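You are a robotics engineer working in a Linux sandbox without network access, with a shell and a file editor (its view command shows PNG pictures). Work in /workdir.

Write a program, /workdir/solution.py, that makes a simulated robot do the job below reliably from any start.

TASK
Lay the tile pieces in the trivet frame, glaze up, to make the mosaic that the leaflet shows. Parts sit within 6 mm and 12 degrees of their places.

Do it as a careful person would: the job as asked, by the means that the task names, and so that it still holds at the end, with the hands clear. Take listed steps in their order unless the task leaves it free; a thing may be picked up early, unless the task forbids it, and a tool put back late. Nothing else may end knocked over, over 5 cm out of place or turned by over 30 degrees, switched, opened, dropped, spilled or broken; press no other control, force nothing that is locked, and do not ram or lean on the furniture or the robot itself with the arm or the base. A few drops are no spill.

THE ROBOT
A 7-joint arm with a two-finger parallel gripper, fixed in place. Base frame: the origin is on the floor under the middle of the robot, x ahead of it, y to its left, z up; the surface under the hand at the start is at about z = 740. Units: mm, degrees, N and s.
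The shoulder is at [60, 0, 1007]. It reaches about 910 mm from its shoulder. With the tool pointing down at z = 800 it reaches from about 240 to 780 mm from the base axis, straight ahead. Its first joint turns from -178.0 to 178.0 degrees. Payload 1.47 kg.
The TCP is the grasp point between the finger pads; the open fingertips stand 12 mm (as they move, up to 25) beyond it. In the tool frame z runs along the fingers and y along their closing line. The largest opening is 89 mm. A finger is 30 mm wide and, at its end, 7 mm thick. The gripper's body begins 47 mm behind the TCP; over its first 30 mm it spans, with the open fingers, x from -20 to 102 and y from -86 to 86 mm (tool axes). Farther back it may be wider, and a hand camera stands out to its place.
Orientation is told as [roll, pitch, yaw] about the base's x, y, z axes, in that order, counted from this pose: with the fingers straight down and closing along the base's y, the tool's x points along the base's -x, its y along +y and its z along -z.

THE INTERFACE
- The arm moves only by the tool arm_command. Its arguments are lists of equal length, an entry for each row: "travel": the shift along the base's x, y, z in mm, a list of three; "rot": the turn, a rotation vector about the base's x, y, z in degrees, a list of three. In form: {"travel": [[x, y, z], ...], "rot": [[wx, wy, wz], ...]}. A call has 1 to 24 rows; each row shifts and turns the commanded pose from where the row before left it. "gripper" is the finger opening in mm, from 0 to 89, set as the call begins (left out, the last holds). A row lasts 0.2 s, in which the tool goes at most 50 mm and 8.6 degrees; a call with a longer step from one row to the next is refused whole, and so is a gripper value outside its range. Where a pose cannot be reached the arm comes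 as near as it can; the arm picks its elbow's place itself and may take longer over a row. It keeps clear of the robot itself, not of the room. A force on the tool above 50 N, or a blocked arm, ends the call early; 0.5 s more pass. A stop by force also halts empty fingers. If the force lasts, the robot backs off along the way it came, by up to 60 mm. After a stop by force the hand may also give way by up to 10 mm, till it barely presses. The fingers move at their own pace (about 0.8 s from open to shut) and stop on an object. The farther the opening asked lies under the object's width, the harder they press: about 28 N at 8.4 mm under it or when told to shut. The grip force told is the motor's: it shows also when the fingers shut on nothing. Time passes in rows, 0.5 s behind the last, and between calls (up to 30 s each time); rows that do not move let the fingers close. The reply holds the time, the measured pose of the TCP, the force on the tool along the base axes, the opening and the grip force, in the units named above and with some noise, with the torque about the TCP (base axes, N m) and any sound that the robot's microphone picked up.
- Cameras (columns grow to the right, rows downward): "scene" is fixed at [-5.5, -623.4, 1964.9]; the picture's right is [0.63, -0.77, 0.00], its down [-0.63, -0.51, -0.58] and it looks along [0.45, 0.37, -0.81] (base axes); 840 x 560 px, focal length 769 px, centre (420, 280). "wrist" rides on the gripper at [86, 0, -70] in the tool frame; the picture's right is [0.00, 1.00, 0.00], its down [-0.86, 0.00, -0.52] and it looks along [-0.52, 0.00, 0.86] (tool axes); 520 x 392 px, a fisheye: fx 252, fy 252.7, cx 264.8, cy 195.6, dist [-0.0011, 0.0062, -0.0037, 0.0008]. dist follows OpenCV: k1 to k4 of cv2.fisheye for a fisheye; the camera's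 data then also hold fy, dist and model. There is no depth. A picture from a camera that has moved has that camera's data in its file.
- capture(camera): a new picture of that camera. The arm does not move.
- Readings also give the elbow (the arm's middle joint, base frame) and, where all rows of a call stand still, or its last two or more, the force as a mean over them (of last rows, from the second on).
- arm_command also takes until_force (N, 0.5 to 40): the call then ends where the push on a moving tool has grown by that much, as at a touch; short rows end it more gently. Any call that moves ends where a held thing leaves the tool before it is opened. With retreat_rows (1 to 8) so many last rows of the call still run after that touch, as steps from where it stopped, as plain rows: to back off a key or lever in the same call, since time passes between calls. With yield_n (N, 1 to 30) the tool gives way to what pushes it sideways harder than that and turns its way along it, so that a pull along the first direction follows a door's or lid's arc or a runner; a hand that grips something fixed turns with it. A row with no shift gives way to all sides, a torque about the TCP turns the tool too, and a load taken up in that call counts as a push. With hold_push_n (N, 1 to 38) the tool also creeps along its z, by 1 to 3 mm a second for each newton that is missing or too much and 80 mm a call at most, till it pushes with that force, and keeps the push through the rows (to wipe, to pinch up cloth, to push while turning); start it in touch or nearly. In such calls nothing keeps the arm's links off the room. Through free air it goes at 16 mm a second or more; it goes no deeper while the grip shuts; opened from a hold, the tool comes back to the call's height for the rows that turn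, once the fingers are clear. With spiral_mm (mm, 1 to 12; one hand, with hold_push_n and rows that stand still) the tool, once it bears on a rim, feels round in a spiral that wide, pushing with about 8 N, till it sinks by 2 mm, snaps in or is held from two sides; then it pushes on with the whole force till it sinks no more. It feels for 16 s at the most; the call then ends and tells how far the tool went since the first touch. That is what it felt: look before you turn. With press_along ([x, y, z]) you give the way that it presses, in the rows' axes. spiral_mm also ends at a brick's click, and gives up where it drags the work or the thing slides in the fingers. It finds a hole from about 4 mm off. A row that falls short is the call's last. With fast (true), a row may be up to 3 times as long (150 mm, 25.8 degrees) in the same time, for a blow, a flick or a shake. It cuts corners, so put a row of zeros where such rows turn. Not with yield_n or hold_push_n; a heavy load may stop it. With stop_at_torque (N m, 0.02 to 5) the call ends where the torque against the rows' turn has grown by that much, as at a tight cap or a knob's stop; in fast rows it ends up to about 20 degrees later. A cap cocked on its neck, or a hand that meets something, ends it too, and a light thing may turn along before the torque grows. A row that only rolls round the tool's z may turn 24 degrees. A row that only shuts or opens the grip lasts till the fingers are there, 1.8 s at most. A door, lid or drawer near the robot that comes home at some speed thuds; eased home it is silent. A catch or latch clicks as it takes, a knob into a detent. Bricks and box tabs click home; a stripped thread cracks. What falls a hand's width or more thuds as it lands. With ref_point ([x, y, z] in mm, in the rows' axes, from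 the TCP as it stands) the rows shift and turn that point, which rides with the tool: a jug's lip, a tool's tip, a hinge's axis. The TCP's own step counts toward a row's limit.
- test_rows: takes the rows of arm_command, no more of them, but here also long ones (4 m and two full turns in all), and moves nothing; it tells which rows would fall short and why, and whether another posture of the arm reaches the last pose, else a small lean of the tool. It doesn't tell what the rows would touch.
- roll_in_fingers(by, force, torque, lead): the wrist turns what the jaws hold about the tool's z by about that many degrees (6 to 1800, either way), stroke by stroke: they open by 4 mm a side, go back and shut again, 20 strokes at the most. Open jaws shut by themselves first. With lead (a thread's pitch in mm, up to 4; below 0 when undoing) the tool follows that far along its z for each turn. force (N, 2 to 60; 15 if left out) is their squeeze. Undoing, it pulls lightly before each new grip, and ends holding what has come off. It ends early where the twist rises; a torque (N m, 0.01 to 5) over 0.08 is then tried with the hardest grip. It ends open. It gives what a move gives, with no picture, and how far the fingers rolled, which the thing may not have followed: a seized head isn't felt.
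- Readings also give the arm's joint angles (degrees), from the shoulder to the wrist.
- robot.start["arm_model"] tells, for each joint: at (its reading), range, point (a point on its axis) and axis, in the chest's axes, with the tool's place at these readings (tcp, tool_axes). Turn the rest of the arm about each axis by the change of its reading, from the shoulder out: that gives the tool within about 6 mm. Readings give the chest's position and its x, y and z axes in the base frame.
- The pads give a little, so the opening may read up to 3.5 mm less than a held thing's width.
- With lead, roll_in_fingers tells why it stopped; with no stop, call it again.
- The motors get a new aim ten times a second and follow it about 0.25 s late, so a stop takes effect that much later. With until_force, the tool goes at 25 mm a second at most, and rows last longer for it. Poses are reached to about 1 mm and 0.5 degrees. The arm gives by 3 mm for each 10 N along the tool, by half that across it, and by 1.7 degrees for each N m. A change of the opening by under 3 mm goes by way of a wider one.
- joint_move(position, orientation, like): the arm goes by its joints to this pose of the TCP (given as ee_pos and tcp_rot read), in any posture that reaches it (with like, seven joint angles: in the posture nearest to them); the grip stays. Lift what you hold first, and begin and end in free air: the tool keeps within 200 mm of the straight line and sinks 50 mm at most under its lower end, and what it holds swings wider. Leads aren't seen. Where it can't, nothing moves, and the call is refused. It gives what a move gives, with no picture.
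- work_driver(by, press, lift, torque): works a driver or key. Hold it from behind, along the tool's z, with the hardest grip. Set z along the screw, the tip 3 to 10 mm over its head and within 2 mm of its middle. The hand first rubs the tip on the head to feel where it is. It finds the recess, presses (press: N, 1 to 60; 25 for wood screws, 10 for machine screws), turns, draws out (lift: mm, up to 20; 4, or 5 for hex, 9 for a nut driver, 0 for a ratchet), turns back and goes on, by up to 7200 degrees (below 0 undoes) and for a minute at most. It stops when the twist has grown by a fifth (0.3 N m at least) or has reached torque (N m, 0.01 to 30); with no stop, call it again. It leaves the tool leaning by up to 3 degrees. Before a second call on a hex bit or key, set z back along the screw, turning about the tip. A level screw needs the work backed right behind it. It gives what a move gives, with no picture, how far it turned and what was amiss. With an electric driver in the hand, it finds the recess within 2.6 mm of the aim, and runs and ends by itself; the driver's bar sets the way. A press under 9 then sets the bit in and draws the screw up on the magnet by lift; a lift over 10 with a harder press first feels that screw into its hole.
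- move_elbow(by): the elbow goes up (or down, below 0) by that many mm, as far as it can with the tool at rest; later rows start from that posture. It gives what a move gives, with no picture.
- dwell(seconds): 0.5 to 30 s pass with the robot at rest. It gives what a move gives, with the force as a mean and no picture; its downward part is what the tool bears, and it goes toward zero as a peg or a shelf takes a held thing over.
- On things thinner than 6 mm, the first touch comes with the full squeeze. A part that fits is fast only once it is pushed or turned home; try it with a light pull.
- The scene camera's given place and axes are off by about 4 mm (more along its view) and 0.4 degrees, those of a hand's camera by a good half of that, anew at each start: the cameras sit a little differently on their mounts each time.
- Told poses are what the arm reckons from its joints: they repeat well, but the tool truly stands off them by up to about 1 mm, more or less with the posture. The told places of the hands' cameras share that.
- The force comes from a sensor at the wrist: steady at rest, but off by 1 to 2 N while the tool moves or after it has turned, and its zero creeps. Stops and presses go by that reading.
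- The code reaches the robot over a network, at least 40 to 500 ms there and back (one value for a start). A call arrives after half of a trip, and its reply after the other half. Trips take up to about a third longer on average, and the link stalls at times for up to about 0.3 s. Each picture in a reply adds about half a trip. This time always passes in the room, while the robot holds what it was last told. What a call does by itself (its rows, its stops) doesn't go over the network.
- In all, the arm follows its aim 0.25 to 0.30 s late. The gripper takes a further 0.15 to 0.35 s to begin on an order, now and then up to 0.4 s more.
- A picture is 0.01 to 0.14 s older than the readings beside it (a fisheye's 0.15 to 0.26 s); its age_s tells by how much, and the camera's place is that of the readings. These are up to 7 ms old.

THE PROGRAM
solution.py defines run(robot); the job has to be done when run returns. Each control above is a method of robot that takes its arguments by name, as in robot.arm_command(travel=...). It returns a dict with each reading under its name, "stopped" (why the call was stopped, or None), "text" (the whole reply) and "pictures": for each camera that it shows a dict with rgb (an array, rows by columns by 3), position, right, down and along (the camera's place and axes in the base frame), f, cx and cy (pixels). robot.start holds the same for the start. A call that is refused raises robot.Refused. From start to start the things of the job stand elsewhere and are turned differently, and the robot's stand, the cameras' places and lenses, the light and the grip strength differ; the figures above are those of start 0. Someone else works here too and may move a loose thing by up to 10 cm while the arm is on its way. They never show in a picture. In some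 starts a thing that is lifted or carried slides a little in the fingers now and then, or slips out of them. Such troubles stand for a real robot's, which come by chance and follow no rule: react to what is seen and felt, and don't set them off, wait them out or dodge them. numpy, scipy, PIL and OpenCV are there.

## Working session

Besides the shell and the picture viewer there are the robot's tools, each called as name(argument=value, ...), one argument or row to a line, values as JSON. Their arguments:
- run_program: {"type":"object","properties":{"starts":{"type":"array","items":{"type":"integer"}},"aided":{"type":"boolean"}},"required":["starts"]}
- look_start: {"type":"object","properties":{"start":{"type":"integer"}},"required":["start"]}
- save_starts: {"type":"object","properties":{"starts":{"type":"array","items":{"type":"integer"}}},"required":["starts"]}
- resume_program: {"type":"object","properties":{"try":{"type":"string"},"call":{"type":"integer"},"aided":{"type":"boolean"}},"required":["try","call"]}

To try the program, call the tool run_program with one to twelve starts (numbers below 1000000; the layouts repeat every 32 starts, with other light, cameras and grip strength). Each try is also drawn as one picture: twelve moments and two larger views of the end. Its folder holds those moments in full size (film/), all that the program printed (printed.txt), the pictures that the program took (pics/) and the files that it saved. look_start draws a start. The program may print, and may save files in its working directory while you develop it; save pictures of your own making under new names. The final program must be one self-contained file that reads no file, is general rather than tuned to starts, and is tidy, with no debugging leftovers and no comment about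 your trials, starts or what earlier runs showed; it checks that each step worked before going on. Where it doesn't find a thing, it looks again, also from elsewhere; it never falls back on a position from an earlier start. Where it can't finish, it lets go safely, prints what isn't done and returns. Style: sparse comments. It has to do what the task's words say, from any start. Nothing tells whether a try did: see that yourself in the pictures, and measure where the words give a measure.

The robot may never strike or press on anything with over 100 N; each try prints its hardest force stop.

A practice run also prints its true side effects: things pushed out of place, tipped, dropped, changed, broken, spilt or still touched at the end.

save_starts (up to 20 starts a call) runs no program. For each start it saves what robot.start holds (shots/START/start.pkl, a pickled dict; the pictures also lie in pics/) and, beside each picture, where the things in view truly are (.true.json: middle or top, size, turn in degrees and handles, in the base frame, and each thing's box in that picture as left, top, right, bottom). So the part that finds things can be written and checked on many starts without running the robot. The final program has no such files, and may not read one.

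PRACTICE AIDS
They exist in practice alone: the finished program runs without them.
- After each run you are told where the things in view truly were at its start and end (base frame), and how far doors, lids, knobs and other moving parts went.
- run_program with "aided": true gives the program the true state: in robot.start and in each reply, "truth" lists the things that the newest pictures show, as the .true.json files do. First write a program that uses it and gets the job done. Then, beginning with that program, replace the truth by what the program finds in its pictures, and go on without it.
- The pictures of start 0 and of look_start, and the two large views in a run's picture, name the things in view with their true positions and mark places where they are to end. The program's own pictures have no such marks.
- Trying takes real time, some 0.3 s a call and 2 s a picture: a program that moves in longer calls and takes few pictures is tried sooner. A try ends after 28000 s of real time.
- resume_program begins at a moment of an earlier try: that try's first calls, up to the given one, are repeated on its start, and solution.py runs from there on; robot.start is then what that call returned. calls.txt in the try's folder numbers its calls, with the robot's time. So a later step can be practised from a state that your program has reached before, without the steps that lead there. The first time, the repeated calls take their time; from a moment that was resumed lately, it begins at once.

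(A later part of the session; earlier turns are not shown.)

```bash
cd /workdir; grep -v '#view\|settle' runs/009_start9/log.txt | cut -c1-175 | head -120
```

```text
touch 739.14 [-0.10 -0.10 0.20]
calib 0.79 [642.20 50.89 739.14] -89.00
missing []
large green piece
  hover [534.41 -183.64 769.21 -105.41 0.00] 36.57 True 1.44 fit 0.97 True [0.36 0.08]
  there [0.01 0.30 -0.11 -0.06 -0.00]
  grip -0.07 26.70 [0.01 0.30 -0.01 -0.06 -0.00] [-0.20 -0.20 0.10]
  held 0.90 0.73 [0.01 -0.36 -0.02] 0.48 free 0.92 0.82 [0.29 0.69 -0.77] 1.67
  held 0.69 0.61 [0.47 -0.38 0.15] -1.67 free 1.00 0.88 [0.24 -0.91 -1.83] 2.30
  frame 0.85 46 [0.26 0.33] 0.04 0.04
  down [-0.25 -0.50] 0.00 lift 0.50 stopped in row 10: the force o [0.54 -0.03 2.59] 0.31 [-0.30 -0.10 0.30]
  frame 0.82 106 [-0.12 -0.11] 0.12 0.03
  seat large green piece 0.94 [0.31 -1.64] 0.65 free 1.00 -1.42 1.15 off 1.69
  examine 5 [1.00 696.05 86.93 760.01 1.46]
  frame 0.85 102 [0.42 -0.25] -0.24 0.03
large green piece
  nudge [-1.79 0.30 -0.24] True [-0.35 -0.32 -0.65 0.03 0.00] [-0.80 -0.70 5.50]
  frame 0.97 86 [-0.38 -0.15] -0.18 0.04
  seat large green piece 0.83 [0.42 -1.29] 0.43 free 0.81 0.27 1.77 off 1.24
RESULT large green piece None 109.30
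small yellow piece
  hover [597.15 -268.40 769.61 -36.59 0.00] 29.97 True 0.60 fit 1.00 True [0.35 0.05]
  there [0.30 -0.55 0.49 -0.26 0.20]
  grip 0.03 27.90 [0.30 -0.65 0.49 -0.25 -0.30] [0.10 0.10 0.00]
  held 0.84 0.70 [0.45 0.09 -0.02] -0.79 free 0.90 0.77 [-0.46 0.45 -1.16] 1.93
  held 0.90 0.75 [0.07 -0.01 -0.01] 0.39 free 0.94 0.77 [-0.27 0.01 -0.45] 0.76
  frame 0.95 82 [0.23 0.35] -0.25 0.16
  down [0.25 -0.25] 0.00 lift 4.90  [-0.03 -0.17 5.09] -0.09 [-0.40 -0.20 -0.60]
  frame 0.98 112 [-0.13 -0.10] -0.10 0.04
  seat small yellow piece 1.00 [0.14 0.10] -2.65 free 0.98 0.42 0.98 off 1.59
RESULT small yellow piece None 140.20
small red piece
  hover [639.26 -91.84 769.45 -51.95 0.00] 33.07 True 0.12 fit 1.00 True [0.61 0.14]
  there [-0.15 0.06 0.65 -0.02 0.00]
  grip 0.13 27.90 [-0.25 0.16 0.75 -0.02 0.00] [0.20 0.20 1.00]
  held 0.79 0.65 [0.51 0.25 -0.05] 0.97 free 1.00 0.87 [-0.15 0.12 -0.42] 2.70
  held 1.00 0.79 [0.19 0.07 0.00] 0.10 free 1.00 0.87 [0.22 -0.39 -0.51] 2.53
  frame 1.00 75 [-0.10 -0.04] -0.25 0.02
  down [-0.50 -0.50] 0.00 lift 0.50  [-0.29 0.01 0.79] 0.08 [0.00 0.10 -0.20]
  frame 0.66 62 [-0.19 0.04] -0.13 0.10
  seat small red piece 1.00 [-0.40 0.05] -0.19 free 1.00 0.91 1.97 off 0.80
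RESULT small red piece None 179.90
small white piece
  hover [461.30 -158.90 768.59 65.05 0.00] 43.37 True 0.00 fit 1.00 True [0.44 0.02]
  there [-0.10 0.78 -0.09 -0.17 0.00]
  grip -0.17 27.90 [-0.00 0.78 0.21 -0.17 -0.10] [-0.10 0.20 0.60]
  held 1.00 0.89 [0.22 -0.48 -0.00] -0.10 free 1.00 0.90 [-0.14 -0.18 -0.33] 0.78
  held 1.00 0.83 [0.19 0.13 -0.05] -0.00 free 1.00 0.91 [0.05 -0.33 -0.54] 2.21
  frame 1.00 114 [0.30 -0.08] -0.20 0.11
  down [-0.25 -0.50] 0.00 lift 5.10  [0.64 -0.52 5.04] -0.02 [0.20 0.00 -0.10]
  frame 0.97 110 [-0.27 0.17] 0.04 0.07
  seat small white piece 1.00 [-0.02 -1.00] -0.98 free 1.00 -0.13 0.77 off 0.73
RESULT small white piece None 212.40
small blue piece
  hover [703.07 353.76 769.54 -31.54 10.00] 31.51 True 4.92 fit 1.00 True [0.36 0.00]
  there [-0.56 -0.61 -0.64 0.37 -0.40]
  grip 0.09 27.60 [-0.56 -0.61 -0.44 0.37 -0.40] [0.00 -0.20 0.50]
  held 1.00 0.82 [0.14 0.70 -0.02] -0.48 free 1.00 0.86 [-0.16 0.12 -0.30] 1.30
  held 0.72 0.57 [1.13 -0.37 0.27] -0.55 free 0.94 0.83 [-0.96 -0.84 -2.59] 3.52
  frame 0.94 78 [0.37 -0.44] -0.12 0.00
  down [-0.25 -0.50] 0.00 lift 5.70  [0.11 0.23 6.04] 0.06 [0.20 0.10 -0.30]
  frame 0.98 181 [-0.10 0.16] -0.10 0.04
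  seat small blue piece 0.91 [-0.44 -0.41] 1.99 free 0.92 0.31 2.15 off 1.62
RESULT small blue piece None 244.70
large white piece
  hover [729.30 -120.25 767.39 10.87 0.00] 52.48 True 1.84 fit 1.00 True [0.57 0.01]
  there [-0.49 -0.22 -0.09 0.32 0.40]
  grip -0.08 27.80 [-0.59 -0.02 0.01 0.32 0.30] [0.30 -0.10 0.50]
  held 0.74 0.65 [-0.09 -0.67 -0.11] 0.93 free 0.95 0.84 [-0.65 -0.29 -0.99] 2.40
  held 0.88 0.73 [0.10 -0.02 -0.09] -0.14 free 0.93 0.83 [-0.67 -0.30 -0.94] 2.23
  frame 0.99 167 [0.27 0.17] 0.27 0.04
  down [0.00 0.00] 0.00 lift 5.50  [0.21 -0.24 6.01] -0.00 [0.00 0.00 -0.50]
  frame 0.91 234 [-0.04 0.11] -0.25 0.03
  seat large white piece 0.88 [-0.40 -0.53] -2.12 free 0.88 0.01 0.01 off 1.77
RESULT large white piece None 273.30
small teal piece
  hover [770.09 34.74 768.79 -29.24 10.00] 41.54 True 0.84 fit 1.00 True [0.64 0.23]
  there [0.31 -0.46 0.01 0.29 -0.20]
  grip 0.06 26.20 [0.41 -0.46 0.21 0.29 -0.20] [0.00 0.10 0.30]
  held 0.95 0.80 [0.14 -0.00 -0.04] 0.43 free 0.97 0.85 [-0.05 0.00 -0.32] 1.89
  held 1.00 0.86 [0.14 0.00 0.08] -0.49 free 1.00 0.87 [-0.30 -0.02 -0.77] 1.16
  frame 0.93 231 [-0.35 -0.04] 0.04 0.03
  down [0.25 -0.25] 0.00 lift 4.70  [-0.15 -0.01 4.68] 0.20 [0.00 0.30 -0.60]
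  frame 0.98 256 [0.40 -0.01] 0.02 0.04
  seat small teal piece 1.00 [-0.68 1.32] -2.03 free 0.98 0.96 1.42 off 2.61
small teal piece
  nudge [1.35 0.31 0.00] True [2.26 1.29 -0.37 -0.14 0.10] [-2.30 -0.50 5.90]
  frame 0.94 255 [0.10 0.22] 0.18 0.01
  seat small teal piece 0.90 [0.53 -2.25] -2.00 free 0.90 0.88 1.08 off 1.65
RESULT small teal piece None 317.10
large yellow piece
  hover [451.47 245.05 768.58 53.53 0.00] 43.41 True 0.60 fit 1.00 True [1.27 0.11]
  there [0.33 0.67 0.92 0.28 0.00]
  grip -0.21 26.70 [0.23 0.67 0.92 0.28 0.00] [0.20 0.00 0.00]
  held 0.82 0.74 [0.64 -0.79 -0.09] 0.05 free 0.92 0.83 [-0.24 -1.44 -2.01] 3.36
  held 0.92 0.83 [-0.21 0.02 -0.03] -0.14 free 0.92 0.82 [0.10 0.06 0.18] 0.39
  frame 0.92 274 [-0.09 -0.13] -0.25 0.01
  down [0.00 -0.25] 0.00 lift 0.50  [-0.09 -0.43 0.18] 0.12 [-0.20 0.30 -0.50]
  frame 0.96 255 [-0.31 -0.03] 0.09 0.03
  seat large yellow piece 0.96 [-1.57 -0.12] 0.18 free 0.96 0.28 0.81 off 1.97
RESULT large yellow piece None 347.40
large teal piece
  hover [464.59 92.01 766.66 -3.74 0.00] 56.84 True 0.00 fit 1.00 True [0.72 0.00]
  there [0.44 0.16 0.04 0.04 0.20]
  grip 0.36 27.70 [0.34 0.26 0.14 -0.16 0.10] [-0.10 -0.10 0.20]
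  held 0.96 0.80 [0.34 -0.52 -0.14] 0.07 free 0.98 0.87 [-0.20 -0.21 -0.40] 1.72
  held 1.00 0.82 [0.20 0.01 -0.21] -0.20 free 1.00 0.90 [0.13 0.05 -0.15] 1.68
  frame 0.96 201 [-0.38 0.01] 0.02 0.09
  down [0.50 0.00] 0.00 lift 5.30  [0.06 0.28 5.44] 0.33 [0.20 0.10 -0.20]
  frame 0.96 195 [0.16 0.20] -0.03 0.04
  seat large teal piece 0.85 [-0.46 -1.19] 0.53 free 0.77 0.08 5.17 off 1.56
  examine 7 [0.86 657.03 -19.78 761.67 1.06]
  frame 0.76 267 [0.14 -0.19] 0.20 0.01
large teal piece
  nudge [-0.72 -0.05 0.20] True [0.50 -0.09 -0.35 -0.04 0.20] [-1.40 0.40 5.90]
  frame 0.86 320 [-0.24 -0.09] -0.30 0.04
  seat large teal piece 0.88 [0.01 -1.16] 0.76 free 0.88 0.87 0.77 off 1.92
RESULT large teal piece None 401.20
large red piece
  hover [573.24 353.72 768.19 -67.16 -5.00] 47.60 True 0.36 fit 1.00 True [1.42 0.12]
```

View /workdir/runs/009_start9/film.png

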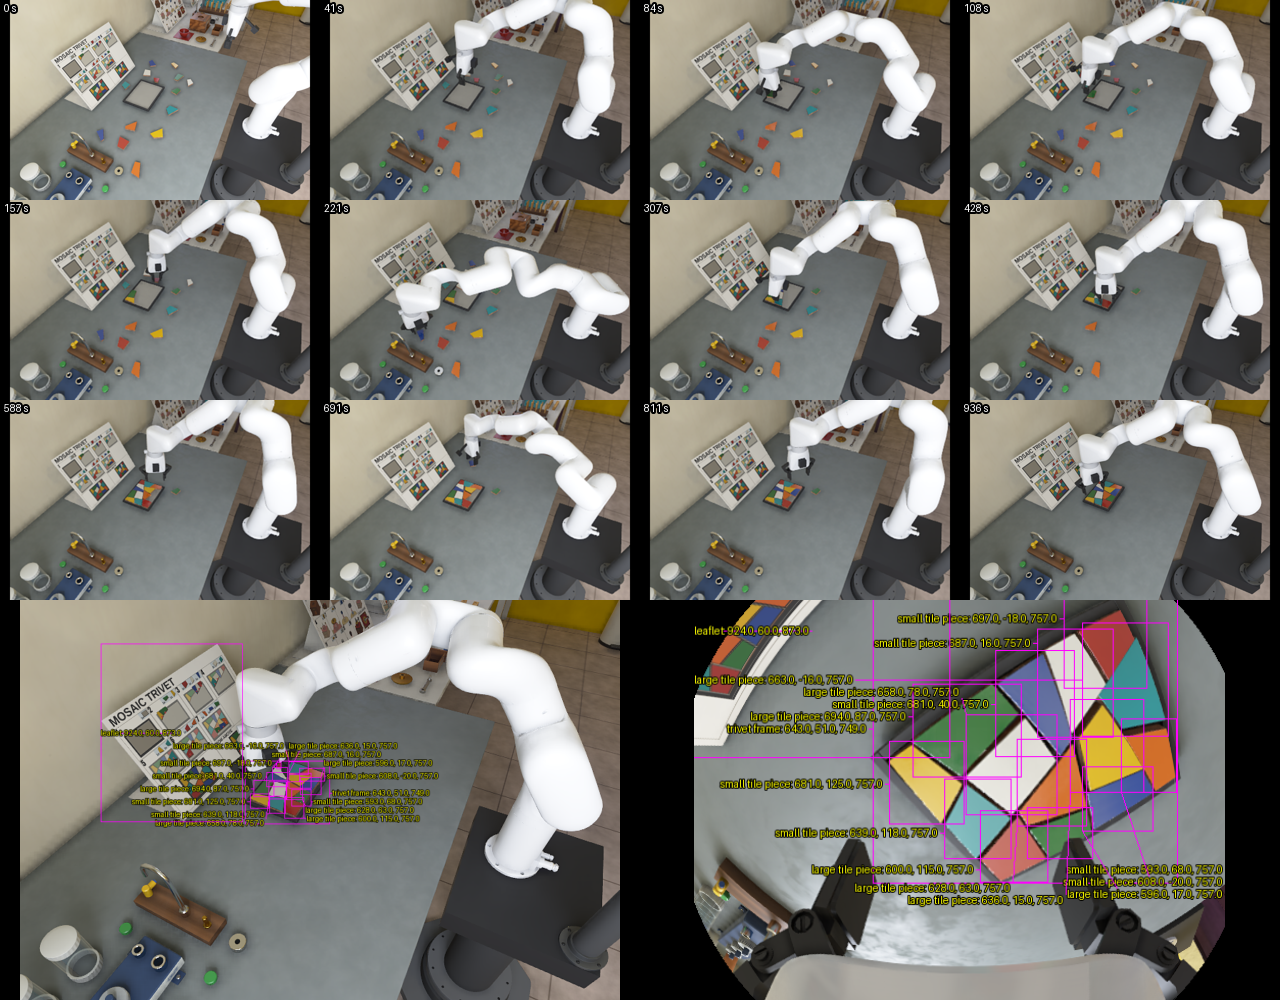

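```bash
cd /workdir && ls . dev runs && wc -l dev/p*.py && cat dev/p7_job.py
```

```text
.:
build.sh
dev
dev_v1
out
pics
runs
shots
solution.py
start0

dev:
base.py
bundle.py
calcheck.py
cam.py
ed.py
gen_mosaic.py
hooks.py
leaf.py
lib.py
p0_head.py
p0_mosaic.py
p1_geom.py
p2_arm.py
p3_view.py
p4_fit.py
p5_find.py
p6_plan.py
p7_job.py
shape.py
stats.py
t1.py
t2.py
t3.py
t4.py
t5.py
t_survey.py

runs:
002_start1
004_start0
005_start1
005_start7
005_start9
006_start0
007_start11
007_start13
007_start6
007_start7
007_start8
008_start9
009_start9
   13 dev/p0_head.py
   16 dev/p0_mosaic.py
  158 dev/p1_geom.py
   88 dev/p2_arm.py
   63 dev/p3_view.py
  196 dev/p4_fit.py
  196 dev/p5_find.py
  258 dev/p6_plan.py
  579 dev/p7_job.py
 1567 total
# ---------------------------------------------------------------- the job

SURVEY = [(490, 400, 6), (650, 300, 28), (680, 0, 28), (650, -330, 28), (490, -420, 6),
          (470, -130, 6), (470, 130, 6)]
SECOND_SURVEY = [(400, 280, 0), (570, 220, 14), (700, 150, 32), (700, -170, 32), (600, -470, 28),
                 (570, -230, 14), (400, -300, 0), (400, 0, 0)]
NO_LOAD = np.zeros((0, 3))


class Trouble(Exception):
    """A step did not work."""


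class Scene:
    """Where the frame and the pieces are, and the moves that it takes to see them."""

    def __init__(self, robot):
        self.arm, self.frame, self.room = Arm(robot), Frame(), Room(TABLE)
        self.pieces = [Piece(*entry) for entry in MOSAIC]
        self.unsure = set(self.pieces)

    @property
    def table(self):
        return self.room.table

    def laid(self, but=None):
        return [p for p in self.pieces if p.seat is not None and p is not but]

    def solids(self, but=None, grow=0.0):
        return [p.solid(p.pose, grow) for p in self.pieces if p.pose is not None and p is not but]

    def travel(self, goal, opening=None, load=NO_LOAD, rest=2):
        here = self.arm.stance
        options = {} if opening is None else {"gripper": float(opening)}
        height = here[2] if len(load) else self.table + 70.0
        way = self.room.route(here, goal, max(self.arm.opening, opening or 0.0), height, load)
        if way is None:
            raise Trouble("there is no clear way")
        stopped = self.arm.go(*way, mm=28.0 if len(load) else 40.0, rest=rest, **options)
        if stopped:
            raise Trouble(stopped)
        if rest and np.abs(self.arm.stance - goal).max() > 6.0:
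            raise Trouble("the arm fell short")

    def view_of(self, point, distance, rolls=(0, 40, -40, 80, -80), aside=0.0):
        """A picture of the point from that far, with the first of the wrist's rolls that is free."""
        aim = np.array([86.0 - 0.33 * distance, 0.0, 0.945 * distance - 70.0])
        options = sorted((tilt + 0.3 * pull + 25 * k, roll, tilt, pull)
                         for k, roll in enumerate(rolls) for tilt in range(0, 50, 8)
                         for pull in (0, 30, 60, 90))
        outward = flat_pose(*point, azimuth(point))
        stances = np.array([stance(apply(outward, np.array([-pull, aside, 0.0])), roll, tilt)
                            for _, roll, tilt, pull in options])
        stances[:, :3] -= tool_axes(stances[:, 3], stances[:, 4]) @ aim
        stances[:, 2] = np.maximum(stances[:, 2], self.table + 70.0)
        ok = in_reach(stances) & (self.room.clearance(stances, MAX_OPENING) > 14.0)
        if not ok.any():
            raise Trouble("there is no place to look from")
        self.travel(stances[ok.argmax()], MAX_OPENING)
        return self.arm.look()

    def two_views(self, point, distance):
        sides = (1, -1) if azimuth(self.arm.stance) > self.arm.stance[3] else (-1, 1)
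        return [self.view_of(point, distance, (40 * side, 20 * side, 0), -25.0 * side)
                for side in sides]

    def survey(self, spots):
        self.arm.raise_elbow()
        views = []
        for x, y, tilt in spots if self.arm.stance[1] > 0 else spots[-3::-1] + spots[:-3:-1]:
            goal = stance((x, y, self.table + 220.0), 0.0, tilt)
            way = self.room.route(self.arm.stance, goal, MAX_OPENING, goal[2])
            if way and not self.arm.go(*way, rest=2, gripper=MAX_OPENING):
                views.append(self.arm.look())
        return views

    def bare_spots(self, near, radius, but=None):
        """Points of the table with that much free room round them, the nearest first."""
        free = cv2.distanceTransform(self.room.bare.astype(np.uint8), cv2.DIST_L2, 5) * GRID
        spots = CELLS[::5, ::5][free[::5, ::5] > radius]
        spots = spots[np.abs(np.linalg.norm(spots - SHOULDER[:2], axis=1) - 500.0) < 130.0]
        for solid in [self.frame.solid()] + self.solids(but):
            spots = spots[solid.gap(at_height(spots, self.table + 5.0)) > radius]
        if len(spots):
            stances = np.array([stance((*xy, self.table + 25.0), 0.0, 0.0) for xy in spots])
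            spots = spots[self.room.clearance(stances, 60.0) > 12.0]
        return spots[np.argsort(np.linalg.norm(spots - near, axis=1))]

    def feel_table(self):
        for xy in self.bare_spots(self.frame.pose[:2, 3], 35.0)[:16:8]:
            start = stance((*xy, self.table + tip_depth(0.0) + 7.0), 0.0, 0.0)
            self.travel(raised(start, 45.0), 0.0, rest=0)
            touched = (not self.arm.go(start, mm=5.0, until_force=7.0)
                       and self.arm.rise(-13.0, mm=0.8, until_force=3.0))
            height = self.arm.pose[2, 3] - tip_depth(self.arm.opening)
            log('touch', height, self.arm.state['ft_force'])  #DEV
            self.arm.rise(50.0)
            if touched and abs(height - self.table) < 4.0:
                self.room.table = height
                return

    def frame_marks(self, view, T, reach, hidden=(), but=None):
        """Marks of the frame and the pieces in it, as those of one body at T."""
        laid = self.laid(but)
        marks = self.frame.marks(view, T, reach, [p.solid(T @ p.seat) for p in laid] + [*hidden])
        for piece in laid:
            marks.append(piece.marks(view, T @ piece.seat, reach, hidden)[0])
            marks[-1].points = apply(piece.seat, marks[-1].points)
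        return marks

    def move_frame(self, pose):
        self.frame.pose = pose
        for piece in self.laid():
            piece.pose = pose @ piece.seat

    def find_frame(self, views):
        def marks_at(T, reach):
            return [m for view in views for m in self.frame_marks(view, T, reach)]

        guesses = frame_guesses(views, self.table)
        guesses += [T @ flat_pose(0, 0, 0, 180) for T in guesses if self.laid()]
        fits = [Fit(marks_at, vote(marks_at, T, 6.0, 3.0, 1.0), FLAT, (4, 3, 2)) for T in guesses]
        fits = [fit for fit in fits if fit.score > 0.35 and fit.hits > 30]
        if fits:
            self.move_frame(max(fits, key=lambda fit: fit.merit).pose)
        return bool(fits)

    def track_frame(self, view, hidden=(), but=None):
        def marks_at(T, reach):
            return self.frame_marks(view, T, reach, hidden, but)

        guess = levelled(self.frame.pose, self.table)
        fit = Fit(marks_at, vote(marks_at, guess, 2.5, 0.8, 2.0), (3, 3, 0.5, 0, 0, 1), (3, 2))
        log('  frame', fit.score, fit.tried, (inv(self.frame.pose) @ fit.pose)[:2, 3], fit.pose[2, 3] - self.table, apart(self.frame.pose, fit.pose)[1])  #DEV
        if fit.score > 0.55:
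            self.move_frame(fit.pose)
        return fit.score > 0.55

    def refind_frame(self):
        if not (self.find_frame(self.two_views(self.frame.pose[:3, 3], 270.0))
                or self.find_frame(self.survey(SURVEY))):
            raise Trouble("the frame is not in sight")
        self.room.forget([self.frame.solid(5.0)])

    def get_bearings(self):
        self.arm.mount[:] = np.eye(4)
        views = self.survey(SURVEY)
        if not self.find_frame(views):
            views += self.survey(SECOND_SURVEY)
            if not self.find_frame(views):
                raise Trouble("the frame is not in sight")
        self.spot(views)
        self.room.chart(views, self.frame, [self.frame.solid(5.0)] + self.solids(grow=4.0))
        self.feel_table()
        middle = self.frame.pose[:3, 3] + [0.0, 0.0, RIM]
        close = [self.view_of(middle, distance, rolls) for distance, rolls in (
            (160.0, (-110, -85, -60, -30)), (200.0, (0, 20, -20)), (160.0, (110, 85, 60, 30)))]
        self.frame.pose = levelled(self.frame.pose, self.table)
        score = min(calibrate(views + close, self.frame, self.arm.mount)[len(views):])
        log('calib', score, self.frame.pose[:3, 3], yaw_of(self.frame.pose))  #DEV
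        if score < 0.5:
            raise Trouble("the frame could not be measured")
        self.unsure = set(self.pieces)
        self.spot(views + close)
        log('missing', [p.name for p in self.unsure])  #DEV

    def accept(self, piece, pose):
        piece.pose = pose
        self.unsure.discard(piece)
        if self.room.blocks(pose[:2, 3]):
            self.room.forget([piece.solid(levelled(pose, self.table + THICK), 4.0)])

    def is_twin(self, piece, pose):
        return any(p.colour == piece.colour and p is not piece and p not in self.unsure
                   and apart(p.pose, pose)[0] < 20.0 for p in self.pieces)

    def spot(self, views):
        """Looks on the table, in the pictures, for the pieces whose whereabouts are not sure."""
        colours = {p.colour for p in self.unsure}
        found = [(fit.distance / 1500.0 - fit.merit, piece, fit.pose)
                 for piece in self.pieces if piece.colour in colours and piece.seat is None
                 for view in views for fit in sightings(view, piece, self.table + THICK)]
        for _, piece, pose in sorted(found, key=lambda entry: entry[0]):
            off_frame = self.frame.solid().gap(pose[:3, 3]) > 5.0
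            if piece in self.unsure and off_frame and not self.is_twin(piece, pose):
                self.accept(piece, pose)

    def review(self, view, but=None):
        """Notices loose pieces that no longer lie where they did."""
        eye = view.camera[:3, 3]
        for piece in self.pieces:
            if piece.seat is None and piece.pose is not None and piece is not but:
                offset = piece.pose[:3, 3] - eye
                if np.linalg.norm(offset[:2]) < -1.3 * offset[2]:
                    seen, match = piece.shows(view, piece.pose)
                    if seen > 0.7 and match < 0.6 and not piece.fit([view], piece.pose).good:
                        self.unsure.add(piece)
                        log('  doubt', piece.name, seen, match)  #DEV
        self.spot([view])

    def examine(self, piece, around, distance):
        """Looks from two sides for the piece near that pose, however it lies."""
        views = self.two_views(around[:3, 3], distance)
        guesses = [(2.0, around, views[0])] + [
            (misfit, pose, view) for view in views
            for misfit, pose in likely_poses(view, piece, self.table + 2 * THICK, 3.5)]
        guesses = sorted((g for g in guesses if not self.is_twin(piece, g[1])), key=lambda g: g[0])
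        best = None
        for _, pose, view in guesses[:6]:
            fit = triangulate(piece, views, pose, view.camera[:3, 3], self.table)
            coloured = max(piece.shows(v, fit.pose)[1] for v in views) > 0.5
            if fit.good and coloured and (best is None or fit.merit > best.merit):
                best = fit
                if fit.score > 0.88:
                    break
        log('  examine', len(guesses), best and [best.score, *best.pose[:3, 3], slope_of(best.pose)])  #DEV
        if best is None:
            return False
        pose = best.pose
        for z in self.table + np.array([THICK, 2 * THICK, FLOOR + THICK, FLOOR + 2 * THICK]):
            if slope_of(pose) < 3.0 and abs(best.pose[2, 3] - z) < 1.5:
                pose = piece.fit(views, levelled(best.pose, z)).pose
        self.accept(piece, pose)
        self.track_frame(views[1], [piece.solid(pose, 1.0)])
        return True

    def search(self, piece):
        if piece.pose is not None and self.examine(piece, piece.pose, 200.0):
            return
        for spots in (SURVEY, SECOND_SURVEY):
            views = self.survey(spots)
            self.spot(views)
            if piece not in self.unsure:
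                return
            guesses = [guess for view in views
                       for guess in likely_poses(view, piece, self.table + 1.5 * THICK, 3.5)
                       if not self.is_twin(piece, guess[1]) and guess[1][0, 3] < 900.0]
            for _, pose in sorted(guesses, key=lambda guess: guess[0])[:2]:
                if self.examine(piece, pose, 180.0):
                    return
        raise Trouble("it is not in sight")


class Job(Scene):
    def __init__(self, robot):
        super().__init__(robot)
        self.fine = {p: Grips(p, FINE, False) for p in self.pieces}
        self.rough = {}
        self.grip = self.held = self.origin = None

    # ------------------------------------------------------------ choosing

    def pick_cost(self, piece, grips, pose):
        around = self.solids(piece) + self.frame.walls()
        cost = stance_cost(self.room, grips.at(pose), grips.opening, around, HOVER)
        return cost + grips.flaw + 0.2 * np.abs(grips.local[:, 4])

    def place_cost(self, piece):
        grips = self.fine[piece]
        stances = grips.at(self.frame.pose @ piece.place)
        around = [p.solid(p.pose) for p in self.laid(piece)]
        return (stance_cost(self.room, stances, grips.width + 8.0, [], CARRY)
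                + 1.5 * (finger_room(stances, grips.width + 4.0, around) < 1.0))

    def choose_grip(self, piece):
        """A grip that serves in the frame as well, else one for setting the piece aside first."""
        grips, placing = self.fine[piece], self.place_cost(piece)
        cost = self.pick_cost(piece, grips, piece.pose) + placing
        if slope_of(piece.pose) > 3.0:
            cost[:] = np.inf
        if cost.min() > (placing + grips.flaw + 0.2 * np.abs(grips.local[:, 4])).min() + 11.0:
            if piece not in self.rough:
                self.rough[piece] = Grips(piece, ROUGH, True)
            other = self.pick_cost(piece, self.rough[piece], piece.pose)
            if other.min() + 6.0 < cost.min():
                grips, cost = self.rough[piece], other
        if not np.isfinite(cost.min()):
            raise Trouble("there is no way to grip it")
        stances = grips.at(piece.pose)
        k = (cost + 0.004 * np.abs(stances[:, 3:] - self.arm.stance[3:]) @ [1.0, 5.0]).argmin()
        return Grip(stances[k], grips.width[k], grips.opening[k], grips is self.fine[piece], grips, k)

    def best_seat(self, piece, bumps=()):
        """Its place in the frame, eased away from close neighbours and from seats that failed."""
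        steps = np.arange(-2.5, 2.6, 0.25)
        x, y, yaw = (a.ravel() for a in np.meshgrid(steps, steps, np.arange(-2.0, 2.1, 0.5)))
        ring = along_outline(piece.outline, 7.0)
        points = (np.linalg.norm(ring, axis=1)[:, None] * direction(bearing(ring) + yaw[:, None])
< truncated lines 353-359 >
...HICK / 2)).min(1)
                cost += np.maximum(2.4 - gap, 0.0) ** 2 * (0.4 if other.seat is None else 1.0)
        for seat in bumps:
            dx, dy = seat[:2, 3] - piece.place[:2, 3]
            cost += 20.0 * (np.hypot(x - dx, y - dy) < 1.1)
        k = cost.argmin()
        return piece.place @ flat_pose(x[k], y[k], 0.0, yaw[k])

    def release_height(self, piece, tool):
        """How far above its seat the piece is let go, so that the fingers touch nothing."""
        around = [p.solid(p.pose) for p in self.laid(piece)] + self.frame.walls()
        lifts = np.arange(0.5, 9.1, 0.2)
        stances = np.array([raised(stance_of(tool), dz) for dz in lifts])
        free = np.minimum(*(finger_room(stances, self.arm.opening + more, around)
                            for more in (0.0, 9.0))) > 0.9
        return lifts[free.argmax()] if free.any() else lifts[-1]

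    def holding_at(self, piece, x, y, yaw, clear):
        """The stance, leaning as it does now, that holds the piece there, clear of the table."""
        now = self.arm.pose @ self.held
        tool = flat_pose(x, y, 0.0, yaw) @ inv(levelled(now, 0.0)) @ self.arm.pose
        low = np.vstack([self.load(piece), finger_points([self.arm.opening], TIPS)[0]])
        return raised(stance_of(tool), self.table + clear - apply(tool, low)[:, 2].min())

    def load(self, piece):
        return apply(self.held, at_height(piece.outline, -THICK))

    # ------------------------------------------------------------ handling

    def approach(self, piece):
        """Hovers over the piece and makes sure of it and of the grip to take."""
        for _ in range(4):
            if piece in self.unsure:
                self.search(piece)
            self.grip = hover = self.choose_grip(piece)
            self.travel(raised(hover.stance, HOVER), hover.opening)
            view = self.arm.look()
            fit = piece.fit([view], piece.pose, FLAT, WIDE)
            log('  hover', hover.stance, hover.width, hover.fine, hover.grips.flaw[hover.index], 'fit', fit.score, fit.good, apart(fit.pose, piece.pose))  #DEV
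            self.review(view, piece)
            if fit.good:
                piece.pose = fit.pose
                self.grip = self.choose_grip(piece)
                if np.abs(self.grip.stance - hover.stance).max() < 9.0:
                    return
            else:
                hover.grips.blame(hover.index)
                self.unsure.add(piece)
                self.spot([view])
        raise Trouble("it could not be made out")

    def pick(self, piece):
        arm, grip = self.arm, self.grip
        arm.go(raised(grip.stance, HOVER - 8.0), gripper=float(grip.opening))
        stopped = (arm.go(raised(grip.stance, 11.0), mm=5.0, until_force=7.0)
                   or arm.settle(stance_pose(raised(grip.stance, 11.0)), 0.6)
                   or arm.shift(stance_pose(grip.stance), mm=2.5, until_force=6.0, rest=1))
        if stopped:
            raise Trouble("the fingers met something")
        log('  there', arm.stance - grip.stance)  #DEV
        arm.grip(grip.width - 11.0)
        log('  grip', arm.opening - grip.width, arm.state['grip_force'], arm.stance - grip.stance, arm.state['ft_force'])  #DEV
        if arm.opening < grip.width - 8.0:
            raise Trouble("the fingers shut on nothing")
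        self.held, self.origin = inv(arm.pose) @ piece.pose, piece.pose
        stopped = arm.rise(CARRY, mm=10.0, rest=2)
        if stopped:
            raise Trouble(stopped)
        return self.measure_held(piece, arm.look(), WIDE)

    def measure_held(self, piece, view, spans):
        """Measures how the piece sits in the fingers; tells whether it is still level in them."""
        guess = view.tool @ self.held
        fit = piece.fit([view], guess, STEADY, spans)
        free = piece.fit([view], fit.pose, FREE, ())
        if max(fit.score, free.score) < 0.8:
            starts = [guess @ step_pose(np.r_[0, 0, -drop, lean * direction(
                self.arm.stance[3] + 90.0 - yaw_of(guess)), 0]) for drop, lean in (
                (0, 0), (3, 0), (1, 8), (1, -8), (2, 18), (2, -18))]
            free = max([free] + [piece.fit([view], T, FREE, WIDE) for T in starts],
                       key=lambda f: f.merit)
            fit = max(fit, piece.fit([view], guess, STEADY, WIDE), key=lambda f: f.merit)
        log('  held', fit.score, fit.merit, (inv(view.tool) @ fit.pose)[:3, 3] - self.held[:3, 3], wrap(yaw_of(fit.pose) - yaw_of(guess)), 'free', free.score, free.merit, free.pose[:3, 3] - fit.pose[:3, 3], slope_of(free.pose))  #DEV
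        moved = slope_of(free.pose) > 4.5 or abs(free.pose[2, 3] - guess[2, 3]) > 2.0
        if not fit.good or moved and free.merit > fit.merit + 0.1:
            fit = free
        if fit.good:
            self.held = inv(view.tool) @ fit.pose
        piece.pose = view.tool @ self.held
        return fit.good and slope_of(piece.pose) < 4.5

    def carry(self, piece, x, y, yaw):
        clear = max(apply(self.arm.pose, self.load(piece))[:, 2].min() - self.table, CARRY)
        self.travel(self.holding_at(piece, x, y, yaw, clear), load=self.load(piece), rest=0)

    def let_go(self, widen=9.0):
        self.arm.grip(self.arm.opening + widen)
        self.held = None
        self.arm.rise(25.0, mm=10.0, rest=2)

    def put_down(self, piece, x, y, yaw):
        self.carry(piece, x, y, yaw)
        self.arm.go(self.holding_at(piece, x, y, yaw, 6.0), mm=5.0, until_force=6.0)
        stopped = self.arm.go(self.holding_at(piece, x, y, yaw, 0.5), mm=1.5, until_force=4.0)
        log('  aside', x, y, stopped, self.arm.state['ft_force'])  #DEV
        piece.pose = levelled(self.arm.pose @ self.held, self.table + THICK)
        self.let_go(14.0)

    def set_aside(self, piece):
        """Puts the held piece down on the table where a good grip on it can be had."""
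        now, placing = self.arm.pose @ self.held, self.place_cost(piece)
        options = []
        for radius in (70.0, 55.0, 42.0):
            for xy in self.bare_spots(now[:2, 3], radius, piece)[:60:8]:
                for roll in (0, 30, -30, 60, -60, 100, -100):
                    yaw = yaw_of(now) + azimuth(xy) - roll - self.arm.stance[3]
                    down = self.holding_at(piece, *xy, yaw, 0.5)[None]
                    cost = stance_cost(self.room, down, self.arm.opening + 14.0, [], HOVER)[0]
                    again = self.pick_cost(piece, self.fine[piece],
                                           flat_pose(*xy, self.table + THICK, yaw)) + placing
                    options.append((cost + min(again.min(), 99.0)
                                    + np.linalg.norm(xy - now[:2, 3]) / 60.0, *xy, yaw))
            if options and min(options)[0] < 20.0:
                break
        if not options or not np.isfinite(min(options)[0]):
            raise Trouble("there is no room to set it down")
        self.put_down(piece, *min(options)[1:])

    def insert(self, piece):
        """Lowers the held piece into its place and lets go; False if it is still held."""
        arm, bumps = self.arm, []
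        target = self.frame.pose @ self.best_seat(piece)
        self.carry(piece, *target[:2, 3], yaw_of(target))
        while True:
            seat = self.best_seat(piece, bumps[1:])
            over = self.frame.pose @ flat_pose(0, 0, THICK + 6.0, 0) @ seat @ inv(self.held)
            stopped = arm.shift(over, mm=5.0, until_force=6.0, rest=2)
            if stopped:
                raise Trouble(stopped)
            view = arm.look()
            if not self.measure_held(piece, view, NEAR):
                return False
            if not self.track_frame(view, [piece.solid(piece.pose, 1.0)]):
                self.put_down(piece, *self.origin[:2, 3], yaw_of(self.origin))
                self.refind_frame()
                return True
            tool = self.frame.pose @ seat @ inv(self.held)
            lift = self.release_height(piece, tool)
            stopped = (arm.settle(flat_pose(0, 0, THICK + 2.5, 0) @ tool, 0.3)
                       or arm.shift(flat_pose(0, 0, lift, 0) @ tool, mm=1.2, until_force=3.5))
            log('  down', (inv(piece.place) @ seat)[:2, 3], yaw_of(seat), 'lift', lift, (stopped or '')[:30], arm.pose[:3, 3] - tool[:3, 3], yaw_of(arm.pose @ inv(tool)), arm.state['ft_force'])  #DEV
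            if not self.holds():
                raise Trouble("it slipped out")
            if not stopped or arm.pose[2, 3] - tool[2, 3] < max(lift + 1.0, 3.0) or len(bumps) > 3:
                break
            bumps.append(seat)
        piece.pose = self.frame.pose @ seat
        self.let_go()
        self.inspect(piece, [arm.look()])
        return True

    def holds(self):
        return self.held is not None and self.arm.opening > self.grip.width - 8.0

    def take_seat(self, piece, views):
        """Notes the piece as laid if the two pictures show it flat on the floor, at its place."""
        guess = levelled(piece.pose, self.frame.pose[2, 3] + FLOOR + THICK)
        flat = piece.fit(views, guess)
        if flat.score < 0.85:
            flat = max(flat, piece.fit(views, guess, FLAT, WIDE), key=lambda fit: fit.merit)
        free = piece.fit(views, flat.pose, FREE, ())
        seat = inv(self.frame.pose) @ flat.pose
        log('  seat', piece.name, flat.score, (inv(self.frame.pose) @ guess)[:2, 3] - seat[:2, 3], yaw_of(seat), 'free', free.score, free.pose[2, 3] - flat.pose[2, 3], slope_of(free.pose), 'off', mismatch(piece, seat, piece.place))  #DEV
        level = slope_of(free.pose) < 3.0 and abs(free.pose[2, 3] - flat.pose[2, 3]) < 1.4
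        if flat.good and level and mismatch(piece, seat, piece.place) < 4.5:
            piece.seat, piece.pose = seat, flat.pose
            self.unsure.discard(piece)
        else:
            piece.seat = None
            self.unsure.add(piece)

    def inspect(self, piece, views):
        roll = azimuth(self.arm.stance) - self.arm.stance[3]
        views.append(self.view_of(piece.pose[:3, 3], 150.0, (roll, 0, 40, -40)))
        self.track_frame(views[-1], [piece.solid(piece.pose, 1.0)], piece)
        self.take_seat(piece, views)

    def nudge(self, piece):
        """Presses on the piece with shut fingers and slides it toward its seat."""
        arm, target = self.arm, self.frame.pose @ self.best_seat(piece)
        corners = at_height(piece.outline, 0.0)
        wrong = np.linalg.norm((apply(target, corners) - apply(piece.pose, corners))[:, :2], axis=1)
        point = corners[wrong.argmax()] * (0.45 if apart(target, piece.pose)[1] > 3.0 else 0.0)
        start, goal = apply(piece.pose, point), apply(target, point)
        stances = np.array([stance(start, roll, tilt) for tilt in (8, 16, 24, 32, 40)
                            for roll in range(-135, 136, 15)])
        stances[:, :3] -= tool_axes(stances[:, 3], stances[:, 4]) @ [-PAD, 0.0, tip_depth(0.0)]
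        cost = stance_cost(self.room, stances, 0.0, [], HOVER) + 0.2 * stances[:, 4]
        tips = on_tool(stances, finger_points([0.0], TIPS)[0])
        cost += np.maximum(1.0 - piece.solid(piece.pose).gap(tips).min(1), 1.0)
        if not np.isfinite(cost.min()):
            raise Trouble("it is out of reach")
        touch = stances[cost.argmin()]
        self.travel(raised(touch, 45.0), 0.0, rest=0)
        stopped = (arm.go(raised(touch, 7.0), mm=5.0, until_force=4.0)
                   or arm.go(raised(touch, -5.0), mm=1.0, until_force=3.0))
        if stopped:
            arm.follow([], rest=4, hold_push_n=6.0)
            arm.shift(flat_pose(*(goal - start)[:2], 0, 0) @ arm.pose, mm=0.7, rest=3, hold_push_n=6.0)
        log('  nudge', goal - start, bool(stopped), arm.stance - touch, arm.state['ft_force'])  #DEV
        arm.rise(25.0, mm=10.0)
        piece.pose = target
        arm.rise(5.0, rest=4, gripper=70.0)
        self.inspect(piece, [arm.look()])

    def recover(self, piece):
        """Leaves the hand empty and above the table, the piece put down if it is still held."""
        if self.grip is not None:
            self.grip.grips.blame(self.grip.index)
        if self.holds():
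            try:
                self.arm.rise(10.0)
                self.set_aside(piece)
            except Trouble:
                if self.holds():
                    self.arm.rise(self.table - self.arm.pose[2, 3], mm=3.0, until_force=4.0)
        if self.held is not None:
            piece.pose = levelled(self.arm.pose @ self.held, self.table + THICK)
        if self.arm.pose[2, 3] < self.table + 70.0:
            self.let_go(16.0 * (self.arm.opening < self.grip.width + 3.0 if self.grip else 0.0))
        self.held = None
        if piece.seat is None:
            self.unsure.add(piece)

    def lay(self, piece):
        """Works on the piece until it lies in its place; tells what was amiss if it doesn't."""
        amiss, nudges = "it does not sit right", 0
        for _ in range(9):
            self.grip = None
            try:
                if piece.seat is not None:
                    if nudges > 1 or mismatch(piece, piece.seat, self.best_seat(piece)) < 2.2:
                        return None
                elif piece in self.unsure:
                    self.search(piece)
                log(piece.name)  #DEV
                self.arm.raise_elbow()
                shift, turn = apart(piece.pose, self.frame.pose @ piece.place)
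                if shift < 12.0 and turn < 20.0 and (nudges < 3 or nudges % 2 == 0):
                    nudges += 1
                    self.nudge(piece)
                    continue
                nudges += nudges > 2
                self.approach(piece)
                if not (self.pick(piece) and self.grip.fine and self.insert(piece)):
                    self.set_aside(piece)
            except Trouble as trouble:
                log('  TROUBLE', trouble)  #DEV
                amiss = str(trouble)
                self.recover(piece)
                if amiss == "it is not in sight":
                    break
        return amiss if piece.seat is None else None

    def check(self):
        """Measures all laid pieces anew; those that do not sit right count as loose again."""
        views = self.two_views(self.frame.pose[:3, 3] + [0.0, 0.0, FLOOR + THICK], 180.0)
        if not self.track_frame(views[1]):
            self.refind_frame()
            views = self.two_views(self.frame.pose[:3, 3] + [0.0, 0.0, FLOOR + THICK], 180.0)
        for piece in self.laid():
            self.take_seat(piece, views)
        for piece in self.pieces:
            if piece in self.unsure and piece.pose is not None:
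                if self.examine(piece, piece.pose, 150.0):
                    self.inspect(piece, [self.arm.look()])


def run(robot):
    job = Job(robot)
    job.get_bearings()
    for piece in job.pieces:
        log('RESULT', piece.name, job.lay(piece), job.arm.state['time'])  #DEV
    job.check()
    dump(job)  #DEV
```

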